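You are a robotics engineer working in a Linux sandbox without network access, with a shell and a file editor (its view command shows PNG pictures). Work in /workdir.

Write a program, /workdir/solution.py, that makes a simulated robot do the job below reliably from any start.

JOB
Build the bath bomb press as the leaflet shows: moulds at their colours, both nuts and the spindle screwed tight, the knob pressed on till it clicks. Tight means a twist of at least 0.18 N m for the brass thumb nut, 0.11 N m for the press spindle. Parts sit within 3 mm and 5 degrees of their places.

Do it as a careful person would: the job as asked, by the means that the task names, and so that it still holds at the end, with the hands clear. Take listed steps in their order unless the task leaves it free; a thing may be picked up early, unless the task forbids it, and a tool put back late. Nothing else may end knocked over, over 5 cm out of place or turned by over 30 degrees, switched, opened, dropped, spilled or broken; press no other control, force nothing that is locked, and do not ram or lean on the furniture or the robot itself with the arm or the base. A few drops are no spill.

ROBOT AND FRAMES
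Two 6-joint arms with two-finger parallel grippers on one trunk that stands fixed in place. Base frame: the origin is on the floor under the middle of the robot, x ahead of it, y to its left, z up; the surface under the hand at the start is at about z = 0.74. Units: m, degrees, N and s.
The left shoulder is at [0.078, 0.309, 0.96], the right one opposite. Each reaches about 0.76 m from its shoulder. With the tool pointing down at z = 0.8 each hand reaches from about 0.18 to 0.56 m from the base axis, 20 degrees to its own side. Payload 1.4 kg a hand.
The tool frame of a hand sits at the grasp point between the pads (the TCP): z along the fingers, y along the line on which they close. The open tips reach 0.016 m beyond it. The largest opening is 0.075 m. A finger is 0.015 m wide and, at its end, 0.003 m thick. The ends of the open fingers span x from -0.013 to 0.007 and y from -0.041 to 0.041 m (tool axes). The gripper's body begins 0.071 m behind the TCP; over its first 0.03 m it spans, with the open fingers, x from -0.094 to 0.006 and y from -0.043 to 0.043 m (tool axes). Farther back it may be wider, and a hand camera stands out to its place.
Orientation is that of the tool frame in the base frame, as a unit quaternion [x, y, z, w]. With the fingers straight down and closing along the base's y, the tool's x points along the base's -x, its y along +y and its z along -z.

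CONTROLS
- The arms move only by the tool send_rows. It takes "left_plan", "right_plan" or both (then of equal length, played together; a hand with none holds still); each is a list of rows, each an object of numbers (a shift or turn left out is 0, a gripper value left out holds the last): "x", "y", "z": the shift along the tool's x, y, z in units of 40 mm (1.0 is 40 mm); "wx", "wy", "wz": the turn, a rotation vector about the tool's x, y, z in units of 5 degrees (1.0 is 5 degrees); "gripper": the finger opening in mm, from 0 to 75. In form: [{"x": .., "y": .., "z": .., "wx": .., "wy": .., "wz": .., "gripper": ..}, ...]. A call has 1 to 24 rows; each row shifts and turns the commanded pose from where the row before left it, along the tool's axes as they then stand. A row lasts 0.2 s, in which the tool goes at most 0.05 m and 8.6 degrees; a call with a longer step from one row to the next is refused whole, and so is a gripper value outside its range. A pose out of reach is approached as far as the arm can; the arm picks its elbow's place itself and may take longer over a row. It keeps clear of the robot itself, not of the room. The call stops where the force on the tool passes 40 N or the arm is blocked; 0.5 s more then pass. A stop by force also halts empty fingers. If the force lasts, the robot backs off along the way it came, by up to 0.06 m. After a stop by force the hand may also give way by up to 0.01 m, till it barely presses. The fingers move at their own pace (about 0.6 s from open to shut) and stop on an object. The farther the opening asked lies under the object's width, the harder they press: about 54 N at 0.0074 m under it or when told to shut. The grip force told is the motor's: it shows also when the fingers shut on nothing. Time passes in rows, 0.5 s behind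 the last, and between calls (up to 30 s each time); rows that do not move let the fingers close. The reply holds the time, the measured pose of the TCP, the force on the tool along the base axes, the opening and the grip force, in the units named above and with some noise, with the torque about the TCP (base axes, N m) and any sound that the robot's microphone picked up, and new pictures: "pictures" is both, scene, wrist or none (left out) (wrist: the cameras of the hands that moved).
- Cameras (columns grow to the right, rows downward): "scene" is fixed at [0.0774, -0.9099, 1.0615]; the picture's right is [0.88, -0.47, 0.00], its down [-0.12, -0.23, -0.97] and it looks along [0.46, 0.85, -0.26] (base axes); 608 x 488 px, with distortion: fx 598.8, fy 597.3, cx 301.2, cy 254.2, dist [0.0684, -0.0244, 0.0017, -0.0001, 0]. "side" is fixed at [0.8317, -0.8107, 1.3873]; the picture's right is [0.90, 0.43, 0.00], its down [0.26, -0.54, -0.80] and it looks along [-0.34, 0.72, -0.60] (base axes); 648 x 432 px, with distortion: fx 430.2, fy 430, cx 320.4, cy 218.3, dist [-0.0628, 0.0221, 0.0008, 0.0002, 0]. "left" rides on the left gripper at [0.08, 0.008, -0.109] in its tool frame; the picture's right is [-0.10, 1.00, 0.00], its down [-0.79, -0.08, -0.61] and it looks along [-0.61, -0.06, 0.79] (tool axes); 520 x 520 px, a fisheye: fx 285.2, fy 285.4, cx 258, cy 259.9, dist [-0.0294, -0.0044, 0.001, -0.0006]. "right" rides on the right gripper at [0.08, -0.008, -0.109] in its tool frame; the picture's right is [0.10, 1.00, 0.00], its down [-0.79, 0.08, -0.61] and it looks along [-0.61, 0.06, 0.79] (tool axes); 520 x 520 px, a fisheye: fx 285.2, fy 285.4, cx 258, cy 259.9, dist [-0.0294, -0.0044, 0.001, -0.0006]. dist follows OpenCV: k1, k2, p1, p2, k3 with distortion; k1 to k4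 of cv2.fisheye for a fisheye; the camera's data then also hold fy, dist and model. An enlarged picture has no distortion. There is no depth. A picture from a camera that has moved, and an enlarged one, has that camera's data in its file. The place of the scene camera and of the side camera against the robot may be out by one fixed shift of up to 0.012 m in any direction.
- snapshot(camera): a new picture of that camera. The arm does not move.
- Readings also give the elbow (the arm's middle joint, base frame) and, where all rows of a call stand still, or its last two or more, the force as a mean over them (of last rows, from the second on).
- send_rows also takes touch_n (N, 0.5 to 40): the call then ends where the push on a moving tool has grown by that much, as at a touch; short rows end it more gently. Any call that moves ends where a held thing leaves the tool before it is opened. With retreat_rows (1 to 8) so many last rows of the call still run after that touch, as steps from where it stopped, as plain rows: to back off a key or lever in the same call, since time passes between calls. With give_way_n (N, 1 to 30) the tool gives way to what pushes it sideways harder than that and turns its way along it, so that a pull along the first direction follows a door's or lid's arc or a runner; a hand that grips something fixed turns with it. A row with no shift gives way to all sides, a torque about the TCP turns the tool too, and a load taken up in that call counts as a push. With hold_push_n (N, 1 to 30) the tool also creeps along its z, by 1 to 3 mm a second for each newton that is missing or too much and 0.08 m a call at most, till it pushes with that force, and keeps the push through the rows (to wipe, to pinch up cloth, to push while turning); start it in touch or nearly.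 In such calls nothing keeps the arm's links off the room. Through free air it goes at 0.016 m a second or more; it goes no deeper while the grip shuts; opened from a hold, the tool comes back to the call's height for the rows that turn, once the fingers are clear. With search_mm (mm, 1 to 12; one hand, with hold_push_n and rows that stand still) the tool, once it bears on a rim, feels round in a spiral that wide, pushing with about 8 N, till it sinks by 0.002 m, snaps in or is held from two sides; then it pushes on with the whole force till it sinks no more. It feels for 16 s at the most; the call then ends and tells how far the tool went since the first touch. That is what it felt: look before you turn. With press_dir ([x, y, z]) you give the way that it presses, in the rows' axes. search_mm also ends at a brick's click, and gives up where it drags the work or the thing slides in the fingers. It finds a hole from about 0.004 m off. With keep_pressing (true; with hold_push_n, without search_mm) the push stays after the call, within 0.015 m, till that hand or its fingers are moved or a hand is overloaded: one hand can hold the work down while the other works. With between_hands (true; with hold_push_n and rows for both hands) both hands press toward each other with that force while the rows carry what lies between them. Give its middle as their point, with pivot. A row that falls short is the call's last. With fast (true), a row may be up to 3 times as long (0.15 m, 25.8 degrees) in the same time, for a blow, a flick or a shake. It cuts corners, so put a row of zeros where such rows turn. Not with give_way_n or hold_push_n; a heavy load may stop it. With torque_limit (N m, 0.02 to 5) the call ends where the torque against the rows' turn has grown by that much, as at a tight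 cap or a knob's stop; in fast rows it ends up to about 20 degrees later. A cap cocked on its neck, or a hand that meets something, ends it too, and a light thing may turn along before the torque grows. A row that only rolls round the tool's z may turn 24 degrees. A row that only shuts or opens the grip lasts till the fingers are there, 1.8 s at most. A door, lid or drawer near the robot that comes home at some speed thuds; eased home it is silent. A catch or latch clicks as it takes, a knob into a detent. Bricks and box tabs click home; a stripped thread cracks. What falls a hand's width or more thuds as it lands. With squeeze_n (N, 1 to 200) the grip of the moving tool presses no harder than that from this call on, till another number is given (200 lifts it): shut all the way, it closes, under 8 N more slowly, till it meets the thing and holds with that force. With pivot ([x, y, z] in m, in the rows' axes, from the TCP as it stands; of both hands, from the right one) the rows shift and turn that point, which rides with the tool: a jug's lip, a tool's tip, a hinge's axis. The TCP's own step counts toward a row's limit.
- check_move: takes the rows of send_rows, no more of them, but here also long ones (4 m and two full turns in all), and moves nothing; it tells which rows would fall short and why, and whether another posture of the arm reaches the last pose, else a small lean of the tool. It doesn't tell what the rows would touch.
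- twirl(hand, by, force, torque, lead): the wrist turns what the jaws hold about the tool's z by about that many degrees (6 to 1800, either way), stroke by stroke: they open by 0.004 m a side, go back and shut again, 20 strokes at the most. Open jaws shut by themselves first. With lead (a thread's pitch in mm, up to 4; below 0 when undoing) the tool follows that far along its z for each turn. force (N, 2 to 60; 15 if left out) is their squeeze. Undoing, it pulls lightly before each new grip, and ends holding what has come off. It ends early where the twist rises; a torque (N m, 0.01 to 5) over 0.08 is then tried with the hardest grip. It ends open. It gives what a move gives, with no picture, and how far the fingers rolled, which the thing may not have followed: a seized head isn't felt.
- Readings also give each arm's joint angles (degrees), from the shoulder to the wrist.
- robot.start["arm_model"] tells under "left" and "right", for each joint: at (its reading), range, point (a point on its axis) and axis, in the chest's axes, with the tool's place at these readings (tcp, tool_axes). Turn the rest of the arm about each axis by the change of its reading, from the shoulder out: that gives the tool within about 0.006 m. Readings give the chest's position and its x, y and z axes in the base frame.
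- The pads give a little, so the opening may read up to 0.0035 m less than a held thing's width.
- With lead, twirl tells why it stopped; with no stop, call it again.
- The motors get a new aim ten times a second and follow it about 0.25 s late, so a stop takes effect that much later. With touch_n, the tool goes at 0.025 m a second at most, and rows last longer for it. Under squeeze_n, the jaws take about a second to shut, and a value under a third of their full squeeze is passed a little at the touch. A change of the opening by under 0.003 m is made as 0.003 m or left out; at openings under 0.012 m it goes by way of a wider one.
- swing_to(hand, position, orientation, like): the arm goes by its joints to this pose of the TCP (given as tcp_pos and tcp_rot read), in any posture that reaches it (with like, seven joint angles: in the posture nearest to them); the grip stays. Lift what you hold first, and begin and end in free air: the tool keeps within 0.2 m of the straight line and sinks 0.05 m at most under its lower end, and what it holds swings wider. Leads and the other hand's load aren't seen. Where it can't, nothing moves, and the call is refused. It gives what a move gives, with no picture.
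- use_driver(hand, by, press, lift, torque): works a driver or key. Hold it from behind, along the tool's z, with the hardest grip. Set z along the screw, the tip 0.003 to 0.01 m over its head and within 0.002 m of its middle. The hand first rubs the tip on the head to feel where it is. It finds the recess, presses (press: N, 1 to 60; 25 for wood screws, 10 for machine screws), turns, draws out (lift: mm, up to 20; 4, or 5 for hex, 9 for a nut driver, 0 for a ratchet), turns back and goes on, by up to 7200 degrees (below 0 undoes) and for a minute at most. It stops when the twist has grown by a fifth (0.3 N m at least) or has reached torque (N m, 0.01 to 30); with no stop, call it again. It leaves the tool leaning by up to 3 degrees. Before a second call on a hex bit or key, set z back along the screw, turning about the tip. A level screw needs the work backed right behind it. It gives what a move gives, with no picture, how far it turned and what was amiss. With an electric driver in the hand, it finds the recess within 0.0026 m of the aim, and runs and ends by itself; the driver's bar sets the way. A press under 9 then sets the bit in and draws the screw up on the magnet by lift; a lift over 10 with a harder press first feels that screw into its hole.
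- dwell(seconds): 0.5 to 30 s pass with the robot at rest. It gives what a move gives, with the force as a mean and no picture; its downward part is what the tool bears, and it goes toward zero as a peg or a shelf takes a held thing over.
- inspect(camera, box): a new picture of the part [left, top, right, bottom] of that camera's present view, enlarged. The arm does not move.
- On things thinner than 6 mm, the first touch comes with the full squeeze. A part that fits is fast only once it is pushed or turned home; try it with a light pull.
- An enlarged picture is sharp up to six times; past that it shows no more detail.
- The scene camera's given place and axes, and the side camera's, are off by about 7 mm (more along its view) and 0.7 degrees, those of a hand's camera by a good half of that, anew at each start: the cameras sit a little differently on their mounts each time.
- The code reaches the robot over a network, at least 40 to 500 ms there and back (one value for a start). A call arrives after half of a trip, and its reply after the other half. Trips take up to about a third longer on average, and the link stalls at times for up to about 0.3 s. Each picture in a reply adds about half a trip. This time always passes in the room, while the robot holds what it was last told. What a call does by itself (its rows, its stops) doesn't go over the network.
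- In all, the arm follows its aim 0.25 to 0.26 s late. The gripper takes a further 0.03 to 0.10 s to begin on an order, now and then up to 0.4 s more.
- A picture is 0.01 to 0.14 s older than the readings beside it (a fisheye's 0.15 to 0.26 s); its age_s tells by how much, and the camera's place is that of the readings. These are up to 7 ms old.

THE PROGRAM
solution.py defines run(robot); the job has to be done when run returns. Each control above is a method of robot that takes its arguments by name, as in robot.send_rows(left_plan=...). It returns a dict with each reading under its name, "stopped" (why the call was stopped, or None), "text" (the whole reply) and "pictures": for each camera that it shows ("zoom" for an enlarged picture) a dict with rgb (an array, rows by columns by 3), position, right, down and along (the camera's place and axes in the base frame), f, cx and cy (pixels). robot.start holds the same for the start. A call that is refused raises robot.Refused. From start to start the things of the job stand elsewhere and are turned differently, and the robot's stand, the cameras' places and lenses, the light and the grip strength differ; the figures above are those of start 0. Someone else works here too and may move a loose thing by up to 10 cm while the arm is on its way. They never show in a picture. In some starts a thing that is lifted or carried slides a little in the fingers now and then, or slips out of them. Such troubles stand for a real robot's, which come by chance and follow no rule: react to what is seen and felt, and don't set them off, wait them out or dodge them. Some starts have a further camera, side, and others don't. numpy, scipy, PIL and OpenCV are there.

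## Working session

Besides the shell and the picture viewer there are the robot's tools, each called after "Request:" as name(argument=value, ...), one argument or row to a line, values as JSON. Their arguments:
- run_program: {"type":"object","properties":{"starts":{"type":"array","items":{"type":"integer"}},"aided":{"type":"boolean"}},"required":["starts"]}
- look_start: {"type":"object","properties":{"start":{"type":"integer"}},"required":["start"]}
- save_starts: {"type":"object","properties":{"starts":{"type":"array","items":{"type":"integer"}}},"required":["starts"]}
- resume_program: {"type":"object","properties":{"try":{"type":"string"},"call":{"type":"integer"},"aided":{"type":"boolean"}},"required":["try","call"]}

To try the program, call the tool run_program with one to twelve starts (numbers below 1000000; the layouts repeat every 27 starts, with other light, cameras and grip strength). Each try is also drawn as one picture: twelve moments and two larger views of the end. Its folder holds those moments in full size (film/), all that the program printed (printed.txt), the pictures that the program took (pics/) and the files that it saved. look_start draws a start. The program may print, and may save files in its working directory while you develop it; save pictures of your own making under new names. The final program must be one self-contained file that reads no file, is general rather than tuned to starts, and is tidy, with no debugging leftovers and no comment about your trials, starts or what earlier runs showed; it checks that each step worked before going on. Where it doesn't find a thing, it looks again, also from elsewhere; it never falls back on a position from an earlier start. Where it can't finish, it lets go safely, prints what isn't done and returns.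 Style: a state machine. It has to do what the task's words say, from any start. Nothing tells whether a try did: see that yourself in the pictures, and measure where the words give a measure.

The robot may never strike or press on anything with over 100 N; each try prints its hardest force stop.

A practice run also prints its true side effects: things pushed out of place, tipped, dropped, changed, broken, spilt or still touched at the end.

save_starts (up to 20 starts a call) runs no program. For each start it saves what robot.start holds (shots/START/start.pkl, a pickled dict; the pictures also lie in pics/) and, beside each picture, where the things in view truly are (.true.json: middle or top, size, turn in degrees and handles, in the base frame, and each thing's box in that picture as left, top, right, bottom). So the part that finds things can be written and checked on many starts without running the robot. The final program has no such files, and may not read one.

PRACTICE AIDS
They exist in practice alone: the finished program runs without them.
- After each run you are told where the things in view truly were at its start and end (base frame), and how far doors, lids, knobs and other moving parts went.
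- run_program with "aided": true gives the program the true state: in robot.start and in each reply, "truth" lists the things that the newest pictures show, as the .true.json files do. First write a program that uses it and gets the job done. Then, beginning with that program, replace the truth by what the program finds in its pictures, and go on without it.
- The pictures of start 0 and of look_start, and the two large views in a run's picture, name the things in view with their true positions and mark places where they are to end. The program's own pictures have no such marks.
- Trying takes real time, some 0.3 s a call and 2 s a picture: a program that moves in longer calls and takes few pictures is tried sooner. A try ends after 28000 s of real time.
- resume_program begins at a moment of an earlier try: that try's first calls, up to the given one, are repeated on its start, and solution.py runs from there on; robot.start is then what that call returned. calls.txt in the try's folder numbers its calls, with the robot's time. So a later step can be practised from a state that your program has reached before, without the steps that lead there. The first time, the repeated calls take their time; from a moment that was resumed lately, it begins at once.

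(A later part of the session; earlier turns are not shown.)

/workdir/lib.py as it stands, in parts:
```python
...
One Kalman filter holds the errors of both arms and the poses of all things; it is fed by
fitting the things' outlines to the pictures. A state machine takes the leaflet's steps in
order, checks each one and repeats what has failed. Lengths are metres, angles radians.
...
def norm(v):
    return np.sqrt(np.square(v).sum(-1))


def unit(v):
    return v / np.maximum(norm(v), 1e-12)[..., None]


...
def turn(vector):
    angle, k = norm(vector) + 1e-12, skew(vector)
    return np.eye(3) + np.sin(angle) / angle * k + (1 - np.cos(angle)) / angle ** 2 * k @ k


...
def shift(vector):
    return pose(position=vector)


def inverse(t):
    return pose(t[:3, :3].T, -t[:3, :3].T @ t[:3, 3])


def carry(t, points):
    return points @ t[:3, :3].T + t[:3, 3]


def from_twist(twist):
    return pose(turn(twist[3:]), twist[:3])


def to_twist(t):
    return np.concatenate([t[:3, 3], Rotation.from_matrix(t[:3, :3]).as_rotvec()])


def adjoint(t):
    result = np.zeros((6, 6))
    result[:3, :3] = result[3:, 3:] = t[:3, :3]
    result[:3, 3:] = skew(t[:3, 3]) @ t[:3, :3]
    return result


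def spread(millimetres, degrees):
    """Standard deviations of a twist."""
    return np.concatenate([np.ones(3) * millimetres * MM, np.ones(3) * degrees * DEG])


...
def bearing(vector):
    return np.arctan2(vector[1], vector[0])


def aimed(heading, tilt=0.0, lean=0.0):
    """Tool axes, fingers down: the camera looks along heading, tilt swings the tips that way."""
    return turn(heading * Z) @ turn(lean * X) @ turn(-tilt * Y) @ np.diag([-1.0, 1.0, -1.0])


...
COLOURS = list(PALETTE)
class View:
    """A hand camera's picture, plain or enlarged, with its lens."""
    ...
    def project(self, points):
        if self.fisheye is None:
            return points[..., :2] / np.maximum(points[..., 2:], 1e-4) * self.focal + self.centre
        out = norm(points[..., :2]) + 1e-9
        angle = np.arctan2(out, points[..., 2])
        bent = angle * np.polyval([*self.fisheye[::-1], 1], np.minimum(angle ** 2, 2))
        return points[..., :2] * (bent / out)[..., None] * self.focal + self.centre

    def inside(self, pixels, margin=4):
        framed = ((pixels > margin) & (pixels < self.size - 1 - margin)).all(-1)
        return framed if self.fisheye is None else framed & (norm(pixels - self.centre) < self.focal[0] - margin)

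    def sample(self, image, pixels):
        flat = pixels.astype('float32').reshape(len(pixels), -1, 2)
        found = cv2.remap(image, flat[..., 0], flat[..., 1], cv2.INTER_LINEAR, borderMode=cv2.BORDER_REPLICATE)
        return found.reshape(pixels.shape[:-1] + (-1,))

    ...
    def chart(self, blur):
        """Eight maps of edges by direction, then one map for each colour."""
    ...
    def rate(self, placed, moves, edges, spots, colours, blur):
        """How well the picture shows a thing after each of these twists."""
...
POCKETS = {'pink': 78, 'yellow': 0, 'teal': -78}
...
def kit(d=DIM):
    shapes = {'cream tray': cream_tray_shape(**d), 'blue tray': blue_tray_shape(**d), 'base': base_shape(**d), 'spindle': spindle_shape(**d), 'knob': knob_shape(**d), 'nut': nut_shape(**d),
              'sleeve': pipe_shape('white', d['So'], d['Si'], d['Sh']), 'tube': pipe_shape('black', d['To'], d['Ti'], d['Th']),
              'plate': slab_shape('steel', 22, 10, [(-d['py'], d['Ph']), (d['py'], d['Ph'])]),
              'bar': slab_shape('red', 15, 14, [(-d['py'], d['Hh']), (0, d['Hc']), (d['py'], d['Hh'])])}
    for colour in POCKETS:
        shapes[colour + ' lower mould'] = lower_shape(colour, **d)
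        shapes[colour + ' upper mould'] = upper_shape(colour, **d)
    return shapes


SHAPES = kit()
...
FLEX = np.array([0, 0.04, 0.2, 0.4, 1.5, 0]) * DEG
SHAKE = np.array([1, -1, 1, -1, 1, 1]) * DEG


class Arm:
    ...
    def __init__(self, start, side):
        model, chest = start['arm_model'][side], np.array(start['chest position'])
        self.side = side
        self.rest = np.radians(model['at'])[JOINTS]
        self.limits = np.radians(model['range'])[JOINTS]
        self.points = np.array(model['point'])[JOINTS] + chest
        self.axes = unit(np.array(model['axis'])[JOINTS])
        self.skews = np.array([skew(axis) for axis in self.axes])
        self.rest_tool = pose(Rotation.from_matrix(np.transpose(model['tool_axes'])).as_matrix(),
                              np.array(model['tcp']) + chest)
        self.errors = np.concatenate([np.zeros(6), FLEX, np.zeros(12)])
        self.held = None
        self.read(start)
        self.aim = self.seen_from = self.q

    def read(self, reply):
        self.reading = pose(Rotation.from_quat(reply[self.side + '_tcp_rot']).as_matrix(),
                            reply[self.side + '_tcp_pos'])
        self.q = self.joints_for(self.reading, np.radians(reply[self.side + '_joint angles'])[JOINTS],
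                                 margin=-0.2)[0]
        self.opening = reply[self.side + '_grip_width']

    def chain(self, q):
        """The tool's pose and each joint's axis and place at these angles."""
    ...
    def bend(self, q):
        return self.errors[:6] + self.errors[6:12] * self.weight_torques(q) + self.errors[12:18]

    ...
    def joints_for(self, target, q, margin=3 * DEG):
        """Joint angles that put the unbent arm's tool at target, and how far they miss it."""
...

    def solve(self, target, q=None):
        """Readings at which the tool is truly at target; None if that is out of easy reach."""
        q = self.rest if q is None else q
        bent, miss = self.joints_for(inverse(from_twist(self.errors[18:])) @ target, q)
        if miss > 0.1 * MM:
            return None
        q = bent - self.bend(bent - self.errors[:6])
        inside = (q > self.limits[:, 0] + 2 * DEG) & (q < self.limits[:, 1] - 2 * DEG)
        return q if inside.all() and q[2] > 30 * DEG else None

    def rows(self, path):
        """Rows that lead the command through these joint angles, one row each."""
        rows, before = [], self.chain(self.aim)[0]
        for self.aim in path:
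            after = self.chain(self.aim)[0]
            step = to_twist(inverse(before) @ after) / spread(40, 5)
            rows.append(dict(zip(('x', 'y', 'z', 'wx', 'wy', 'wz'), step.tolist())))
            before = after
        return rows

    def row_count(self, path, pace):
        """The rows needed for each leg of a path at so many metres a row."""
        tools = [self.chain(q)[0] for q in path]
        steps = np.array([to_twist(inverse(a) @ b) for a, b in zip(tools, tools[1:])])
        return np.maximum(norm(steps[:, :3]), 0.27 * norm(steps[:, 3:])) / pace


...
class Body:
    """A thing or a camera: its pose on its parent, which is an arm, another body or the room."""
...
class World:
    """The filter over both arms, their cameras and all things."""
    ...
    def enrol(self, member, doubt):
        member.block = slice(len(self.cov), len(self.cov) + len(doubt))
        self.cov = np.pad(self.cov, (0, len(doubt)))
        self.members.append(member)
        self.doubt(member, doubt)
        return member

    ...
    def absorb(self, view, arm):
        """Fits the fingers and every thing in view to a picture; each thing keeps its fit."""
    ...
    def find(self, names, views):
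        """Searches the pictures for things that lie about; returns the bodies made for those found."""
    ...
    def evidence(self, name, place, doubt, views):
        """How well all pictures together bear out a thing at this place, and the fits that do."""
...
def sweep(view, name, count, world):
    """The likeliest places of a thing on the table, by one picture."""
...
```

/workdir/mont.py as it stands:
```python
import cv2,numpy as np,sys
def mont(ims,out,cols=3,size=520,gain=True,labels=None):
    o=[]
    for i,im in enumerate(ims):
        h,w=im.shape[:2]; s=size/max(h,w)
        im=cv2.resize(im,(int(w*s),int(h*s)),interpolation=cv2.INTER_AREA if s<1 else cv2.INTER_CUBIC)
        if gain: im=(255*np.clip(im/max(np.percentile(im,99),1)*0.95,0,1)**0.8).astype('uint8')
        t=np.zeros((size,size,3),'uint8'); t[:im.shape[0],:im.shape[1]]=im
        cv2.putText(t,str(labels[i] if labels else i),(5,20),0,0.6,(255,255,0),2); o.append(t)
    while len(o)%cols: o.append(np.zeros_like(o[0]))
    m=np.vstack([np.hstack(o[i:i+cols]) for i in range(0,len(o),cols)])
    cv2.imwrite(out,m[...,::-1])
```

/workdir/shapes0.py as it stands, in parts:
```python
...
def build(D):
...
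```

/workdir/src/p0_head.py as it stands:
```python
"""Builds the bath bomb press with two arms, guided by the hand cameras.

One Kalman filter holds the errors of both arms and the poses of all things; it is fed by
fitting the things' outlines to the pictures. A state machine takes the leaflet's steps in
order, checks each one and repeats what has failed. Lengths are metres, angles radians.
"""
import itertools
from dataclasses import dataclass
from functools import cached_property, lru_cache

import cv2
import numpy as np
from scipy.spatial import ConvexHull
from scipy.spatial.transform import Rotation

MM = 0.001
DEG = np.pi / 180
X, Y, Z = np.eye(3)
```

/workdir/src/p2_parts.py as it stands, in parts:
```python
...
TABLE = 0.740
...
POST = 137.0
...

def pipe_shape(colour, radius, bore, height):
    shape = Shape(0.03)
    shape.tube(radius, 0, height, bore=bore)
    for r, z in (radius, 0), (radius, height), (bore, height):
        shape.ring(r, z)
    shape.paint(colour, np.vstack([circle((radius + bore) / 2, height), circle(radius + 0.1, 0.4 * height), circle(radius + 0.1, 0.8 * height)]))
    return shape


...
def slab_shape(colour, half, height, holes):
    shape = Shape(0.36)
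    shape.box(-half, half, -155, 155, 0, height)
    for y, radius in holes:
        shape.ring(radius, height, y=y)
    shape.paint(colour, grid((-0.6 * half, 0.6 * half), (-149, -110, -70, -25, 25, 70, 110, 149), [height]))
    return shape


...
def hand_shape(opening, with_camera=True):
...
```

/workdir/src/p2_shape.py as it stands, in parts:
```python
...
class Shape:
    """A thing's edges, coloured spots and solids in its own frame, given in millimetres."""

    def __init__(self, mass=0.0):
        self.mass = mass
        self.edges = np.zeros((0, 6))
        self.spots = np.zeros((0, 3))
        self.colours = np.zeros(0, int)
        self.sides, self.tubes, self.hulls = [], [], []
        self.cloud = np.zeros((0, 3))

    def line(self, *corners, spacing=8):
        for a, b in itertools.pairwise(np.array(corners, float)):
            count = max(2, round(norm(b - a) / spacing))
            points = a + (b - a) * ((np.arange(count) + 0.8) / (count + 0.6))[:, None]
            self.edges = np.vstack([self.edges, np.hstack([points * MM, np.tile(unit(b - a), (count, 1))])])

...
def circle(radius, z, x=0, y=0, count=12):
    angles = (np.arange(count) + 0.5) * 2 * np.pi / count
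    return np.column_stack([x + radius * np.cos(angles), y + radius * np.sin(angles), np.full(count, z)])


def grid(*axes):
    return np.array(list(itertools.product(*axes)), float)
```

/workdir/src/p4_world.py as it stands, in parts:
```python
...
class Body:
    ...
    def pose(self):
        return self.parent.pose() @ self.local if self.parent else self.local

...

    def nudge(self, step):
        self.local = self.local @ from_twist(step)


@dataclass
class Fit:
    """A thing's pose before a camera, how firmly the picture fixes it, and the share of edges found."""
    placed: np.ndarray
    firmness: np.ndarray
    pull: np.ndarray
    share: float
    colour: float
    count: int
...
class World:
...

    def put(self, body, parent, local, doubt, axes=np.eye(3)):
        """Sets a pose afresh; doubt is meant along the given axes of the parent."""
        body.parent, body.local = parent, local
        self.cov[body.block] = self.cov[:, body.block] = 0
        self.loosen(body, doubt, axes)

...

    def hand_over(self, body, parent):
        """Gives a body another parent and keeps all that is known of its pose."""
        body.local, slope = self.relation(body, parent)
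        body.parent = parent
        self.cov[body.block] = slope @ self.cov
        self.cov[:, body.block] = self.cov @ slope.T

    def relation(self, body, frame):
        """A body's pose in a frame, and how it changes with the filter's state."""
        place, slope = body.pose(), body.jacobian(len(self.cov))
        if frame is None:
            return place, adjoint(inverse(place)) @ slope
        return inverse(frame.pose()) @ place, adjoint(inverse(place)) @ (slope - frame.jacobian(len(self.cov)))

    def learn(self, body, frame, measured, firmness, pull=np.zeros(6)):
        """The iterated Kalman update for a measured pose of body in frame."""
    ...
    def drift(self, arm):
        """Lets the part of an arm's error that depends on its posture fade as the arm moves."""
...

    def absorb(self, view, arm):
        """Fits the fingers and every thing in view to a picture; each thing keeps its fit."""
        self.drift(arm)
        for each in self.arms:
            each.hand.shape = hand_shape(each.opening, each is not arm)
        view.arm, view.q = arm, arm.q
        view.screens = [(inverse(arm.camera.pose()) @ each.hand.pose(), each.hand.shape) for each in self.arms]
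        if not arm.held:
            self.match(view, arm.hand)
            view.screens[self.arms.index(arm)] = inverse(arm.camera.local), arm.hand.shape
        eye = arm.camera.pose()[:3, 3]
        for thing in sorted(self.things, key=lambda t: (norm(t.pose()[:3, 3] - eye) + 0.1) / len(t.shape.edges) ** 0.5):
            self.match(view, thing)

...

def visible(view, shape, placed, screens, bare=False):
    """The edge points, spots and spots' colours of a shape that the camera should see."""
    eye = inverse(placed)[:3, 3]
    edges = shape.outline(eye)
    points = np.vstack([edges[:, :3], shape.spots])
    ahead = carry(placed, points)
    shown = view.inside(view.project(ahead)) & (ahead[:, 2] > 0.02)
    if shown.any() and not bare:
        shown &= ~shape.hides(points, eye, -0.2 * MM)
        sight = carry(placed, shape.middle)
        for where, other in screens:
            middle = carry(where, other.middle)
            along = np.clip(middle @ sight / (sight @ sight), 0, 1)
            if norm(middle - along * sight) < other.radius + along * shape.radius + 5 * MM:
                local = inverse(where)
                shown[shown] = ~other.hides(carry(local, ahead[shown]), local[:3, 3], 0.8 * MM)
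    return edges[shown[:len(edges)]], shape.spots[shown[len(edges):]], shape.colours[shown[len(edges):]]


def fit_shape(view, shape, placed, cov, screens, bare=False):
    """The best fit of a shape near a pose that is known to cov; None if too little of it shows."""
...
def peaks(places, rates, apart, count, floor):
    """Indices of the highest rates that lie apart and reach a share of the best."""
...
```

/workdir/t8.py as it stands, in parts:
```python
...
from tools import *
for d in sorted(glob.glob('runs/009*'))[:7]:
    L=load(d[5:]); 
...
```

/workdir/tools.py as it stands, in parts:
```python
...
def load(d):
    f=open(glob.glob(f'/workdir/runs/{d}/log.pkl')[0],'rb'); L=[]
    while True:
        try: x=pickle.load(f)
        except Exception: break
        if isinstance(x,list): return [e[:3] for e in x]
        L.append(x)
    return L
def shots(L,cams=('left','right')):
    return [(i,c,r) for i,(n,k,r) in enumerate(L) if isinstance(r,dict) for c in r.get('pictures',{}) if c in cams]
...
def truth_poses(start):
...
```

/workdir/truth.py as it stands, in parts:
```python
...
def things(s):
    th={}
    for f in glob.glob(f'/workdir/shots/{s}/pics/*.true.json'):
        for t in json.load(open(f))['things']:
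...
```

View /workdir/v/a.png

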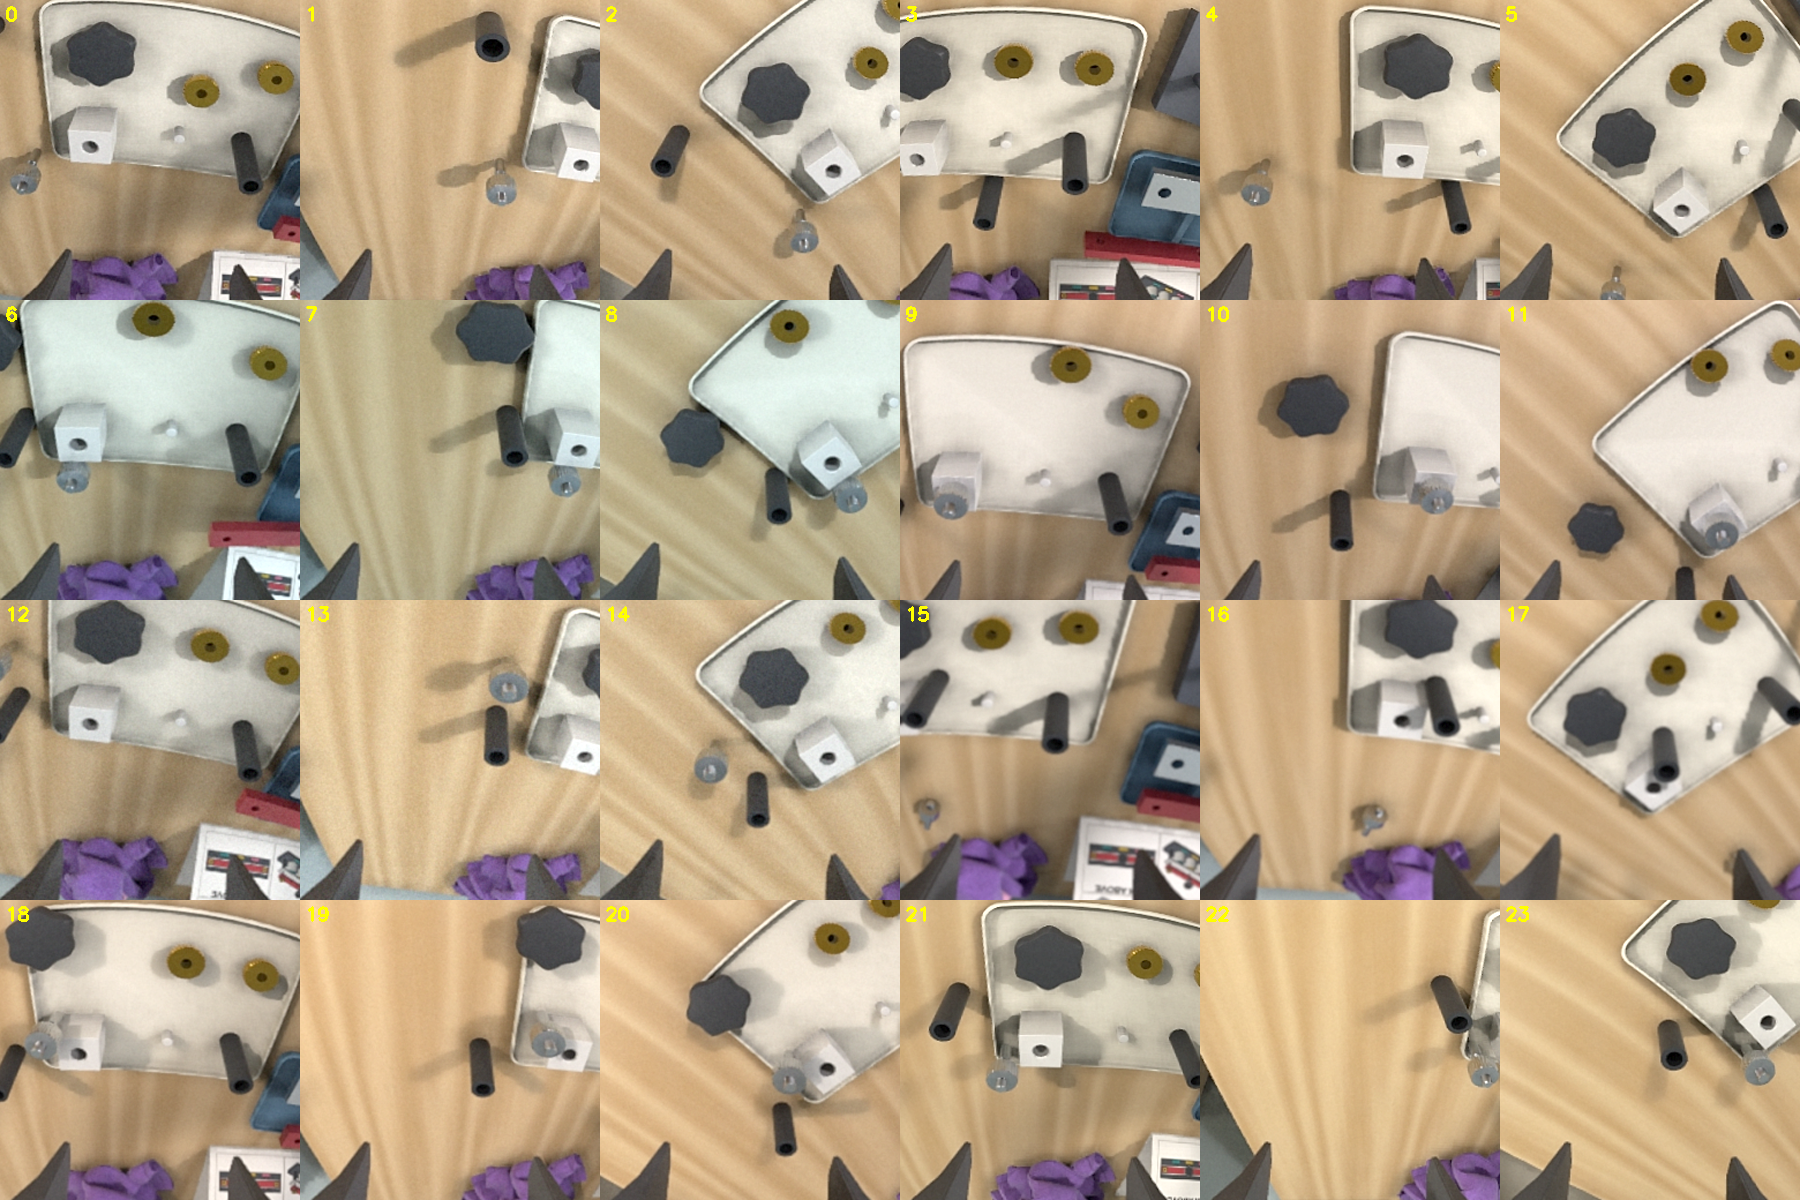

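```bash
cd /workdir && export OMP_NUM_THREADS=1 && cat > t6.py <<'E'
from lib import *
from tools import *
NAMES=[c+k for c in POCKETS for k in(' lower mould',' upper mould')]+['sleeve']*3+['tube']*2+['nut']*2+['plate','bar','knob']
ims=[]
for st in (27,41,43):
    L=load('009_start%d'%st); W=World(L[0][2]); V=[]
    base=W.enrol(Body('base',SHAPES['base'],None,shift((0.47,-0.08,0.759))),spread((15,45,0.1),(0.05,0.05,4))); W.things.append(base)
    for i,c,r in shots(L):
        if i==0: continue
        for a in W.arms: a.read(r)
        v=View(r['pictures'][c]); a=W.arms[c=='right']; W.absorb(v,a); V.append(v); v.i=i
    W.find(['tube','tube','nut','nut','knob','plate','bar'],V); W.find(['cream tray','blue tray'],V)
    for v in V:
        if v.arm.side=='left': continue
        for r,p,db in sweep(v,'spindle',3,W):
            m,f=W.evidence('spindle',p,db,V)
            if p[1,3]<-0.3: print(st,v.i,'%.2f %.2f'%(r,m),p[:2,3]*1000,['%.2f/%.2f'%(x.share,x.colour) for _,x in f])
    v=[v for v in V if v.arm.side=='right'][4]; ims+=[v.rgb[:260,130:390],(v.chart(2)[8+COLOURS.index('steel')][:260,130:390,None].repeat(3,2)*255).astype('uint8')]
mont(ims,'v/a.png',6,300)
E
python3 t6.py
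```

```text
27 4 0.37 0.37 [ 536. -442.] []
27 4 0.34 0.73 [ 588. -510.] ['0.68/0.92', '0.77/0.90', '0.78/0.50', '0.82/0.90', '0.71/0.92']
27 4 0.33 0.34 [ 548. -454.] ['0.64/0.82']
27 5 0.39 0.18 [ 432. -486.] []
27 5 0.39 0.74 [ 588. -514.] ['0.72/0.91', '0.78/0.90', '0.79/0.50', '0.82/0.90', '0.72/0.92']
27 5 0.37 0.36 [ 532. -458.] []
27 6 0.40 0.76 [ 592. -510.] ['0.75/0.90', '0.79/0.90', '0.79/0.51', '0.84/0.90', '0.72/0.94']
27 6 0.29 0.39 [ 540. -438.] []
27 6 0.27 0.33 [ 544. -450.] ['0.58/0.74']
41 4 0.41 0.74 [ 540. -438.] ['0.73/0.96', '0.73/0.88', '0.80/0.77', '0.79/0.88', '0.76/0.94']
41 5 0.36 0.74 [ 544. -438.] ['0.75/0.94', '0.72/0.88', '0.79/0.80', '0.78/0.88', '0.74/0.94']
41 5 0.36 0.08 [ 688. -614.] []
41 5 0.34 0.23 [ 424. -330.] []
41 6 0.41 0.75 [ 548. -438.] ['0.77/0.94', '0.75/0.88', '0.81/0.80', '0.77/0.88', '0.74/0.94']
43 4 0.46 0.38 [ 516. -442.] ['0.57/0.70']
43 4 0.44 0.78 [ 472. -526.] ['0.78/0.94', '0.77/0.83', '0.86/0.84']
43 4 0.37 0.28 [ 664. -306.] []
43 5 0.47 0.31 [ 516. -458.] []
43 5 0.45 0.24 [ 412. -486.] []
43 5 0.38 0.20 [ 412. -438.] []
43 6 0.37 0.78 [ 476. -526.] ['0.78/0.94', '0.79/0.83', '0.85/0.84']
43 6 0.35 0.38 [ 520. -442.] ['0.55/0.85', '0.56/0.70']
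43 6 0.22 0.33 [ 676. -302.] []
```

View /workdir/v/a.png

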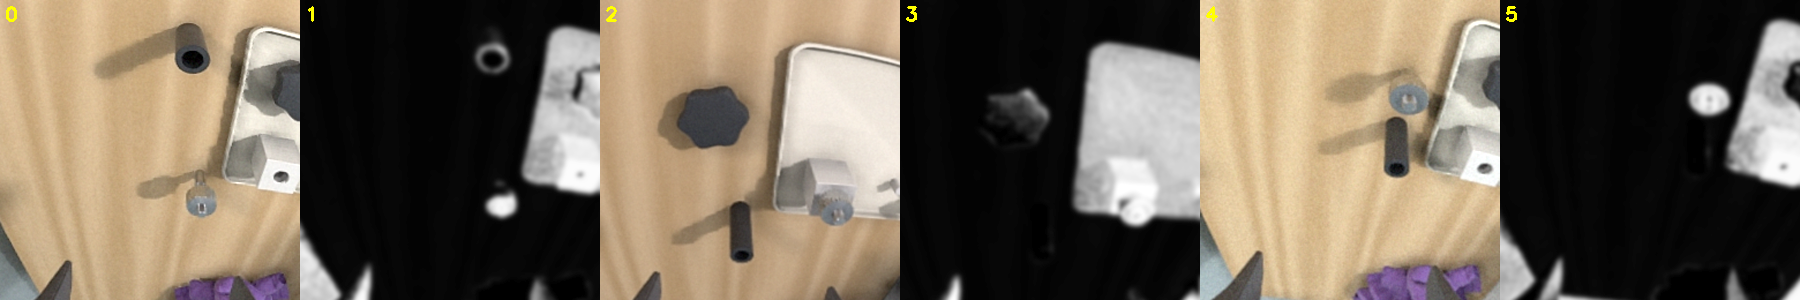

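```bash
cd /workdir && export OMP_NUM_THREADS=1 && cat > t6.py <<'E'
from lib import *
from tools import *
ims=[]
for st,B in ((41,((175,180),(345,185),(350,215))),(46,((155,195),(280,200),(230,165))),(51,((165,135),(345,135),(295,165))),(27,((152,165),(305,175),(305,215)))):
    L=load('009_start%d'%st); S=[(i,r) for i,c,r in shots(L) if c=='right']
    for k,(x,y) in zip((4,5,6),B):
        v=View(S[k][1]['pictures']['right']); ims.append(v.rgb[y-45:y+45,x-45:x+45])
mont(ims,'v/a.png',6,300)
E
python3 t6.py
```

```text
(no output)
```

View /workdir/v/a.png

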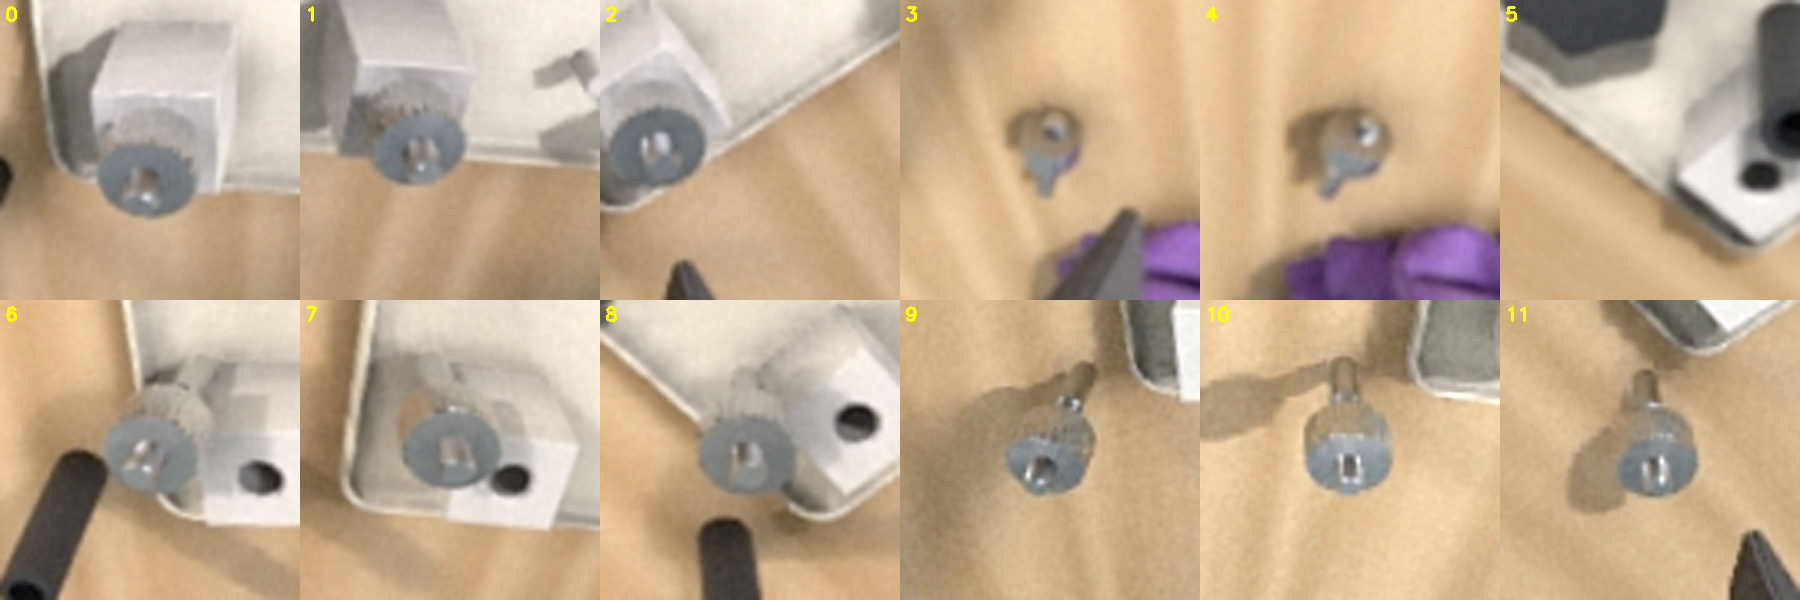

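```bash
cd /workdir && python3 - <<'E'
def sub(f,a,b,n=1):
    s=open(f).read(); assert a in s,(f,a); open(f,'w').write(s.replace(a,b) if n==0 else s.replace(a,b,n))
def cut(f,a,b,new):
    s=open(f).read(); i=s.index(a); j=s.index(b,i) if b else len(s); open(f,'w').write(s[:i]+new+s[j:])
f='src/p4_world.py'
cut(f,"    def put(self, body","    def hand_over",'''    def add(self, name, place, cov):
        body = self.enrol(Body(name, SHAPES[name], None, place), np.zeros(6))
        self.cov[body.block, body.block] = cov
        self.things.append(body)
        return body

    def forget(self, body):
        self.things.remove(body)
        self.members.remove(body)
        kept = np.concatenate([np.arange(len(self.cov))[member.block] for member in self.members])
        self.cov, start = self.cov[np.ix_(kept, kept)], 0
        for member in self.members:
            member.block = slice(start, start + member.block.stop - member.block.start)
            start = member.block.stop

    def loosen(self, body, doubt):
        self.cov[body.block, body.block] += body.scatter(doubt)

''')
sub(f,"""    def nudge(self, step):
        self.local = self.local @ from_twist(step)
""","""    def nudge(self, step):
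        self.local = self.local @ from_twist(step)

    def scatter(self, doubt):
        return scatter(self.local, doubt, np.array([0, 0, 8 * MM]) if isinstance(self.parent, Arm) else None)


def scatter(place, doubt, pivot=None):
    \"\"\"The covariance of a pose that is in doubt along its parent's axes and about a pivot.\"\"\"
    root = adjoint(inverse(place) @ shift(place[:3, 3] if pivot is None else pivot)) * doubt
    return root @ root.T
""")
cut(f,"    def absorb(self","def visible(",'''    def absorb(self, view, arm, watched):
        """Fits the fingers and every thing in view to a picture; each thing keeps its fit.

        watched tells by how much some things may have shifted since they were last seen.
        """
        self.drift(arm)
        for each in self.arms:
            each.hand.shape = hand_shape(each.opening, each is not arm)
        view.arm, view.q = arm, arm.q
        view.screens = [(inverse(arm.camera.pose()) @ each.hand.pose(), each.hand.shape) for each in self.arms]
        if not arm.held:
            self.match(view, arm.hand)
            view.screens[self.arms.index(arm)] = inverse(arm.camera.local), arm.hand.shape
        eye = arm.camera.pose()[:3, 3]
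        for thing in sorted(self.things, key=lambda t: (norm(t.pose()[:3, 3] - eye) + 0.1) / len(t.shape.edges) ** 0.5):
            self.match(view, thing, watched.get(thing))

    def match(self, view, body, slack=None):
        camera, bare = view.arm.camera, body is view.arm.hand
        placed, slope = self.relation(body, camera)
        cov = slope @ self.cov @ slope.T
        screens = [] if bare else view.screens + self.screens(camera.pose(), body)
        body.fit = fit_shape(view, body.shape, placed, cov, screens, bare)
        if slack is not None:
            other = fit_shape(view, body.shape, placed, cov + body.scatter(slack), screens)
            if other and other.merit() > max(0.45, body.fit.merit() + 0.06 if body.fit else 0):
                note('  shifted', body.name, to_twist(inverse(placed) @ other.placed) / spread(1, 1), body.fit and round(body.fit.merit(), 2), round(other.merit(), 2))  # dev
                self.loosen(body, slack)
                body.fit = other
        if body.fit and body.fit.merit() > 0.4:
            self.learn(body, camera, body.fit.placed, body.fit.firmness, body.fit.pull)

    def screens(self, camera, but=None):
        return [(inverse(camera) @ thing.pose(), thing.shape) for thing in self.things if thing is not but]

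    def find(self, names, views, upset=False):
        """Searches the pictures for things that stand about, or that lie upset, and adds those found."""
        for view in views:
            view.eye = view.arm.pose(view.q) @ view.arm.camera.local
        wanted, claims = list(names), []

        def accept(merit, name, place, cov):
            if name in wanted and not self.taken(SHAPES[name], place):
                note('  found', name, round(merit, 2), place[:3, 3] / MM, place[:3, 2])  # dev
                self.add(name, place, cov)
                wanted.remove(name)

        for name in dict.fromkeys(names):
            shape, rests = SHAPES[name], resting_poses(name, upset)
            leads = [lead for view in views for lead in self.sweep(view, shape, rests, names.count(name) + 2)]
            for place in distinct(leads, 20):
                if name in wanted and not self.taken(shape, place):
                    merit, *where = self.evidence(shape, place, spread(3, (0.5, 0.5, 5 * (upset or not shape.round))), views)
                    if 0.3 < merit < 0.7:
                        merit, *where = max((merit, *where), self.evidence(shape, place, spread((4, 4, 5), 6), views),
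                                            key=lambda claim: claim[0])
                    claims.append((merit, name, *where))
                    if merit > 0.7:
                        accept(*claims.pop())
        for claim in sorted(claims, key=lambda claim: -claim[0]):
            if claim[0] > 0.52:
                accept(*claim)

    def sweep(self, view, shape, rests, count):
        """The likeliest places of a shape on the table by one picture, with their rates."""
        leads, screens = [], view.screens + self.screens(view.eye)
        steps = grid(*[np.arange(-28, 29, 4) * MM] * 2, [0])
        tint = view.chart(2)[8 + shape.colours[0]]
        for tile in grid(np.arange(0.24, 0.75, 0.06), np.arange(-0.69, 0.52, 0.06), [0]):
            for rest in rests if norm(tile + TABLE * Z - view.eye[:3, 3]) < 0.42 else ():
                placed = inverse(view.eye) @ shift(tile) @ rest
                moves = np.hstack([steps @ rest[:3, :3], 0 * steps])
                pixels = view.project(carry(placed, shape.spots[::3] + moves[::2, None, :3]))
                if (view.sample(tint, pixels)[..., 0] * view.inside(pixels)).mean(1).max() < 0.25:
                    continue
                edges, spots, colours = visible(view, shape, placed, screens)
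                if len(edges) >= 0.3 * len(shape.edges) and len(spots) >= 4:
                    rates = view.rate(placed, moves, edges[::1 + len(edges) // 90], spots, colours, 2)
                    leads += [(rates[i], shift(tile + steps[i]) @ rest) for i in peaks(steps, rates, 10 * MM, 2, 0.8)]
        free = (lead for lead in sorted(leads, key=lambda lead: -lead[0]) if not self.taken(shape, lead[1]))
        leads = list(itertools.islice(free, 5 * count))
        return [(max(rate for rate, other in leads if other is place), place) for place in distinct(leads, count)]

    def evidence(self, shape, guess, doubt, views):
        """How well all pictures together bear out a shape near a guess, and its pose and covariance by them."""
        prior = np.linalg.inv(scatter(guess, doubt + 1e-4, carry(guess, shape.middle)))
        place, cov, unsure = guess, np.linalg.inv(prior), spread(1.5, 0.5) ** 2
        for _ in range(2):
            fits = [(view, fit_shape(view, shape, inverse(view.eye) @ place, cov, view.screens + self.screens(view.eye)))
                    for view in views]
            fits = [(view, fit) for view, fit in fits if fit]
            weights = np.array([fit.count / norm(fit.placed[:3, 3]) ** 3 for _, fit in fits])
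            merit = weights @ [fit.merit() for _, fit in fits] / (weights.sum() + 1e-9)
            if merit < 0.3:
                break
            firmness, pull = prior.copy(), prior @ to_twist(inverse(place) @ guess)
            for view, fit in fits:
                soften = np.linalg.inv(np.eye(6) + fit.firmness * unsure) * (fit.merit() > 0.8 * merit)
                firmness += soften @ fit.firmness
                pull += soften @ (fit.firmness @ to_twist(inverse(place) @ view.eye @ fit.placed) + fit.pull)
            place, cov = place @ from_twist(np.linalg.solve(firmness, pull)), np.linalg.inv(firmness) + np.diag(unsure)
        return merit, place, cov

    def taken(self, shape, place):
        """Whether a part at this place would stand well inside another one."""
        core = carry(place, (shape.cloud + shape.middle) / 2)
        return shape.mass and any(other.shape.gap(carry(inverse(other.pose()), core)).min() < -2 * MM
                                  for other in self.things if other.shape.mass
                                  and norm(carry(other.pose(), other.shape.middle) - core[0]) < shape.radius + other.shape.radius)


def distinct(leads, count):
    """The places of the best leads that lie apart."""
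    if not leads:
        return []
    rates, places = np.array([rate for rate, _ in leads]), np.array([place[:3, 3] for _, place in leads])
    return [leads[i][1] for i in peaks(places, rates, 6 * MM, count, 0.4)]


def resting_poses(name, upset):
    """The ways a thing may stand on the table over the origin, or else the ways it may lie upset."""
    shape = SHAPES[name]
    if not upset:
        lift = {'plate': 15, 'bar': 15, 'spindle': 4, 'base': 19}.get(name, 2 * bool(shape.mass)) * MM
        yaws = (0, 20, 40) if name == 'knob' else (0,) if shape.round else range(-8, 9, 4)
        return [pose(turn(yaw * DEG * Z), (0, 0, TABLE + lift)) for yaw in yaws]
    out = norm(shape.cloud[:, :2]) if shape.round else shape.cloud[:, 0]
    hull, rests = ConvexHull(np.column_stack([np.append(out, -out), np.tile(shape.cloud[:, 2], 2)]).round(5)), []
    for (across, up, height), ends in zip(hull.equations, hull.points[hull.simplices]):
        if across > -0.01 and norm(ends[0] - ends[1]) > 9 * MM and not (shape.reversible and up > 0.99):
            lying = pose(turn(np.arctan2(across, -up) * Y), (0, 0, TABLE + 3 * MM - height))
            lying[:2, 3] -= carry(lying, shape.middle)[:2]
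            yaws = (0,) if shape.round and abs(up) > 0.99 else range(0, 180 if shape.reversible else 360, 12 if shape.round else 6)
            rests += [pose(turn(yaw * DEG * Z)) @ lying for yaw in yaws]
    return rests


''')
sub('src/p2_shape.py',"""    def __init__(self, mass=0.0):
        self.mass = mass
""","""    def __init__(self, mass=0.0, round=False, reversible=False):
        self.mass, self.round, self.reversible = mass, round, reversible
""")
sub('src/p2_shape.py',"count = max(2, round(norm(b - a) / spacing))","count = max(2, int(norm(b - a) / spacing + 0.5))")
f='src/p2_parts.py'
for m in ('0.04','0.05','0.06','0.1'): sub(f,'Shape(%s)'%m,'Shape(%s, round=True)'%m)
sub(f,"height):\n    shape = Shape(0.03)","height):\n    shape = Shape(0.03, round=True, reversible=True)")
sub(f,"shape = Shape(0.03)\n","shape = Shape(0.03, round=True)\n")
sub(f,"shape = Shape(0.36)","shape = Shape(0.36, reversible=True)")
sub('src/p3_arm.py',"        self.aim = self.seen_from = self.q\n","        self.aim = self.seen_from = self.q\n        self.lag = np.zeros(6)\n")
sub('src/p3_arm.py',"SHAKE = np.array([1, -1, 1, -1, 1, 1]) * DEG\n","FRICTION = np.array([0.13, 0.3, 0.25, 0.22, 0.16, 0.16]) * DEG\n")
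cut('src/p3_arm.py',"    def solve(self","    def rows(",'''    def solve(self, target, q=None):
        """Readings at which the tool is truly at target; None if that is out of easy reach."""
        target = inverse(from_twist(self.errors[18:])) @ target
        wrist = carry(target @ inverse(self.rest_tool), self.points[5])
        if norm(wrist - self.points[1]) > 0.6:
            return None
        bent, miss = self.joints_for(target, self.rest if q is None else q, margin=-5 * DEG)
        q = bent - self.bend(bent - self.errors[:6])
        return q if miss < 0.1 * MM and self.ease(q) > 0 else None

    def ease(self, q):
        """How far the joints are from their limits and the elbow from being stretched."""
        return min((q - self.limits[:, 0]).min() - 2 * DEG, (self.limits[:, 1] - q).min() - 2 * DEG, q[2] - 30 * DEG)

''')
cut('src/p3_arm.py',"    def row_count",None,'''    def lengths(self, path):
        """How far the tool goes on each leg of a path, turns counted in."""
        tools = [self.chain(q)[0] for q in path]
        steps = np.array([to_twist(inverse(a) @ b) for a, b in itertools.pairwise(tools)])
        return np.maximum(norm(steps[:, :3]), 0.27 * norm(steps[:, 3:]))

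    def spaced(self, corners, shares):
        """The joints at these shares of a path's length, and that length."""
        path = np.vstack([np.linspace(a, b, 2 + int(abs(b - a).max() / (8 * DEG))) for a, b in itertools.pairwise(corners)])
        marks = np.append(0, np.cumsum(self.lengths(path) + 1e-7))
        return np.column_stack([np.interp(shares * marks[-1], marks, joint) for joint in path.T]), marks[-1]
''')
E
cat > src/p5_plan.py <<'E'


# ---------------------------------------------------------------- planning

FAR = 30 * MM


class Room:
    """What an arm must keep clear of: the table, the things and the other hand."""

    def __init__(self, world, arm, but=()):
        placed = [(thing.pose(), thing.shape) for thing in world.things if thing is not arm.held and thing not in but]
        placed += [(other.pose(), hand_shape(other.opening)) for other in world.arms if other is not arm]
        clouds = [carry(place, shape.cloud) for place, shape in placed]
        self.solids = [(inverse(place), shape) for place, shape in placed]
        self.cloud = np.vstack(clouds)
        self.low = np.array([cloud.min(0) for cloud in clouds]) - FAR
        self.high = np.array([cloud.max(0) for cloud in clouds]) + FAR

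    def gaps(self, place, shape):
        """Points on or near a shape at this place, and how much room there is at each."""
        own = carry(place, shape.cloud)
        gaps = np.minimum(own[:, 2] - TABLE, FAR)
        for k in np.flatnonzero(((own.max(0) > self.low) & (own.min(0) < self.high)).all(1)):
            near = ((own > self.low[k]) & (own < self.high[k])).all(1)
            local, other = self.solids[k]
            gaps[near] = np.minimum(gaps[near], other.gap(carry(local, own[near])))
        others = self.cloud[((self.cloud > own.min(0) - FAR) & (self.cloud < own.max(0) + FAR)).all(1)]
        return np.vstack([own, others]), np.append(gaps, shape.gap(carry(inverse(place), others)))

    def margin(self, tool, opening):
        """The hand's room, as a multiple of how far each part of it may stray."""
        points, gaps = self.gaps(tool, hand_shape(opening))
        return (gaps / (2.5 * MM + 0.05 * np.minimum(norm(points - tool[:3, 3]), 0.12))).min()

    def gap(self, arm, q, opening):
        """The least room round the hand and its load."""
        tool = arm.pose(q)
        movers = [(tool, hand_shape(opening))] + ([(tool @ arm.held.local, arm.held.shape)] if arm.held else [])
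        return min(self.gaps(*mover)[1].min() for mover in movers)


def raised(arm, q, height):
    """The joints with the tool at least that high, turned as it is, and drawn in as far as needed."""
    tool = arm.pose(q)
    if tool[2, 3] >= height:
        return q
    inward = unit((arm.points[0] - tool[:3, 3]) * (1, 1, 0))
    for pull in np.arange(0, 0.25, 0.02):
        higher = arm.solve(shift(pull * inward + (height - tool[2, 3]) * Z) @ tool, q)
        if higher is not None:
            return higher
    return q


def route(room, arm, goal, opening):
    """The corners of a way to the goal: as low as leaves enough room."""
    ends = [room.gap(arm, q, opening) - 2 * MM for q in (arm.q, goal)]
    best = -np.inf, None
    for height in (0, 0.86, 0.9, 0.94, 0.97, 1.0, 1.04):
        corners = [arm.q, raised(arm, arm.q, height), raised(arm, goal, height), goal]
        spare = 0
        for (a, b), need in zip(itertools.pairwise(corners), (ends[0], FAR, ends[1])):
            count = int(arm.spaced([a, b], np.zeros(1))[1] / (20 * MM))
            for share in (np.arange(count) + 1) / (count + 1):
                beyond = np.array([share, 1 - share]) * count * 20 * MM
                easing = min(np.array(ends) + 0.3 * beyond) if not height else FAR
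                spare = min(spare, room.gap(arm, a + share * (b - a), opening) - min(need, easing, 22 * MM))
        if spare > best[0] + 2 * MM:
            best = spare, corners[1:]
        if spare == 0:
            break
    note('  route', arm.side, round(arm.pose(best[1][0])[2, 3], 3), round(best[0] / MM, 1))  # dev
    return best[1]


@dataclass
class Grip:
    """Where the pads take a part: their height on it, how far ahead of the TCP, and the part's width there."""
    height: float
    ahead: float
    width: float

    def hold(self, heading, tilt, lean=0.0):
        """The tool's pose in the part's frame."""
        return shift(self.height * MM * Z) @ pose(aimed(heading, tilt, lean)) @ shift(-self.ahead * MM * Z)

    def opening(self):
        return min(self.width + 14, 75) * MM


GRIPS = {'mould': Grip(21, 5.5, 43.8), 'cap': Grip(30.5, 10.5, 54), 'sleeve': Grip(41, 4.5, 54.8), 'tube': Grip(56.5, 9, 21),
         'nut': Grip(10.5, 11.5, 29), 'spindle': Grip(43, 8.5, 28), 'knob': Grip(17, 9.5, 50),
         'plate': Grip(5, 10.5, 44), 'bar': Grip(7, 9.5, 30), 'base': Grip(84, 6, 12)}
TURNS = [pose(turn(angle * DEG * Z)) for angle in range(0, 360, 15)]


def grip_of(name):
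    return GRIPS['mould' if 'lower' in name else 'cap' if 'upper' in name else name]


def backed(tool, distance):
    return tool @ shift(-distance * Z)


def best_turn(room, arm, place, hold, opening, rise, turns=TURNS):
    """The best way to turn a hold about a part's axis, so that the hand can go straight up by rise.

    Gives its worth, below zero if there is none, and the turn.
    """
    best = -1.0, None
    for spin in turns:
        tool = place @ spin @ hold
        column = [tool, backed(tool, 35 * MM), shift(rise * Z) @ tool]
        q, worth = None, np.inf
        for each in column if tool[2, 2] < -0.3 else ():
            q = arm.solve(each, q)
            worth = -1 if q is None else min(worth, (arm.ease(q) / DEG - 3) / 4)
            if worth < max(best[0], 0):
                break
        else:
            if q is not None:
                worth = min(worth, 2.5, *(room.margin(each, opening) for each in column))
                best = max(best, (worth - 0.2 * abs(q[5]) / np.pi, spin), key=lambda choice: choice[0])
    return best
E
cat > src/p6_rig.py <<'E'


# ---------------------------------------------------------------- moving and looking

SLIP = spread((2, 0.3, 3), (1, 5, 1))
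NUDGE = spread((4, 4, 0.3), (0.3, 0.3, 2))


class Trouble(Exception):
    """A move has not gone as planned."""


class Rig:
    """The robot, and what it has learnt of itself and of the things."""

    def __init__(self, robot):
        self.robot, self.world = robot, World(robot.start)
        self.left, self.right = self.arms = self.world.arms
        self.watched = {}

    def call(self, control, **arguments):
        try:
            reply = getattr(self.robot, control)(**arguments)
        except self.robot.Refused as refusal:
            raise Trouble(str(refusal)) from refusal
        for arm in self.arms:
            if arm.side + '_tcp_pos' in reply:
                arm.read(reply)
        return reply

    def send(self, plans, **options):
        """Sends rows for one or both arms; gives why they were stopped, if they were."""
        for first in range(0, max(map(len, plans.values())), 24):
            rows = {arm.side + '_plan': plan[first:first + 24] for arm, plan in plans.items()}
            stopped = self.call('send_rows', **rows, **options)['stopped']
            if stopped:
                note('  stopped:', stopped)  # dev
                for arm in plans:
                    arm.aim, arm.lag = arm.q, np.zeros(6)
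                return stopped

    def glide(self, ways, pace, opening=None):
        """Takes arms through joint angles, starting and ending gently, at up to pace metres a row."""
        count = 1 + int(1.5 * max(arm.spaced([arm.aim, *way], np.zeros(1))[1] for arm, way in ways.items()) / pace + 0.7)
        shares = np.linspace(0, 1, count + 1)[1:]
        plans = {arm: arm.rows(arm.spaced([arm.aim, *way], shares ** 2 * (3 - 2 * shares))[0]) + [{}] for arm, way in ways.items()}
        for plan in plans.values() if opening else ():
            plan[0]['gripper'] = opening / MM
        stopped = self.send(plans)
        if stopped:
            raise Trouble(stopped)

    def joints(self, arm, tool, near=None):
        q = arm.solve(tool, arm.q if near is None else near)
        q = arm.solve(tool) if q is None else q
        if q is None:
            raise Trouble('a pose is out of reach')
        return q

    def travel(self, arm, tool, opening=None):
        """Takes a hand to a pose, over whatever is in the way."""
        way = route(Room(self.world, arm), arm, self.joints(arm, tool), max(arm.opening, opening or 0))
        arm.lag = np.zeros(6)
        self.glide({arm: way}, 36 * MM, opening)

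    def line(self, arm, tool, start=None):
        """Commands that take the tool straight to a pose."""
        start, way = arm.pose() if start is None else start, [arm.q]
        move = to_twist(inverse(start) @ tool)
        for share in np.linspace(0, 1, 2 + int(norm(move[:3]) / (10 * MM)))[1:]:
            way.append(self.joints(arm, start @ from_twist(share * move), way[-1]))
        return [q + arm.lag for q in way[1:]]

    def slide(self, arm, tool, pace=8 * MM):
        self.glide({arm: self.line(arm, tool)}, pace)

    def settle(self, arm, tool, onward):
        """Brings the tool to a pose with all joints turning as they will for the onward move.

        Their friction then leaves the same lag every time, and the command can allow for it.
        """
        q = self.joints(arm, tool)
        ahead = self.joints(arm, shift(6 * MM * onward) @ tool, q) - q
        sense = np.where(ahead > -0.03 * DEG, 1, -1)
        if (np.sign(arm.lag) != sense).sum() > 1:
            arm.lag = sense * FRICTION
        for _ in range(3):
            self.glide({arm: [q + arm.lag - sense * np.maximum(abs(ahead), 3.5 * FRICTION)]}, 12 * MM)
            self.glide({arm: [q + arm.lag]}, 3 * MM)
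            arm.lag = arm.aim - arm.q
            note('    settle', to_twist(inverse(tool) @ arm.pose()) / spread(1, 1), arm.lag * sense / DEG)  # dev
            if norm((arm.pose() - tool)[:3, 3]) < 0.6 * MM:
                break

    def grip(self, arms, opening):
        self.send({arm: [{'gripper': opening / MM}] for arm in arms})

    def look(self, arm):
        view = View(self.call('snapshot', camera=arm.side)['pictures'][arm.side])
        slack = {each.held: SLIP for each in self.arms if each.held}
        self.world.absorb(view, arm, self.watched | slack)
        shown(self, view)  # dev
        return view

    def take(self, arm, part, grip):
        """Shuts the fingers on a part, which they centre and square up."""
        self.grip([arm], 0)
        note('  took', part.name, round(arm.opening / MM, 1))  # dev
        if abs(arm.opening / MM - grip.width + 1) > 6:
            raise Trouble(f'the fingers missed the {part.name}')
        arm.held = part
        self.world.hand_over(part, arm)
        self.world.loosen(part, spread((0.5, 3, 0.5), (3, 1, 0 if part.shape.round else 3)))
        points = grip.height * MM * Z + np.outer([-15 * MM, 15 * MM], Z if part.shape.round else Y)
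        across = np.tile(part.local[1, :3], (2, 1))
        slope = np.hstack([across, np.cross(points, across)]) / (0.15 * MM)
        self.world.learn(part, arm, part.local, slope.T @ slope, -slope.T @ carry(part.local, points)[:, 1] / (0.15 * MM))

    def let_go(self, arm, onto):
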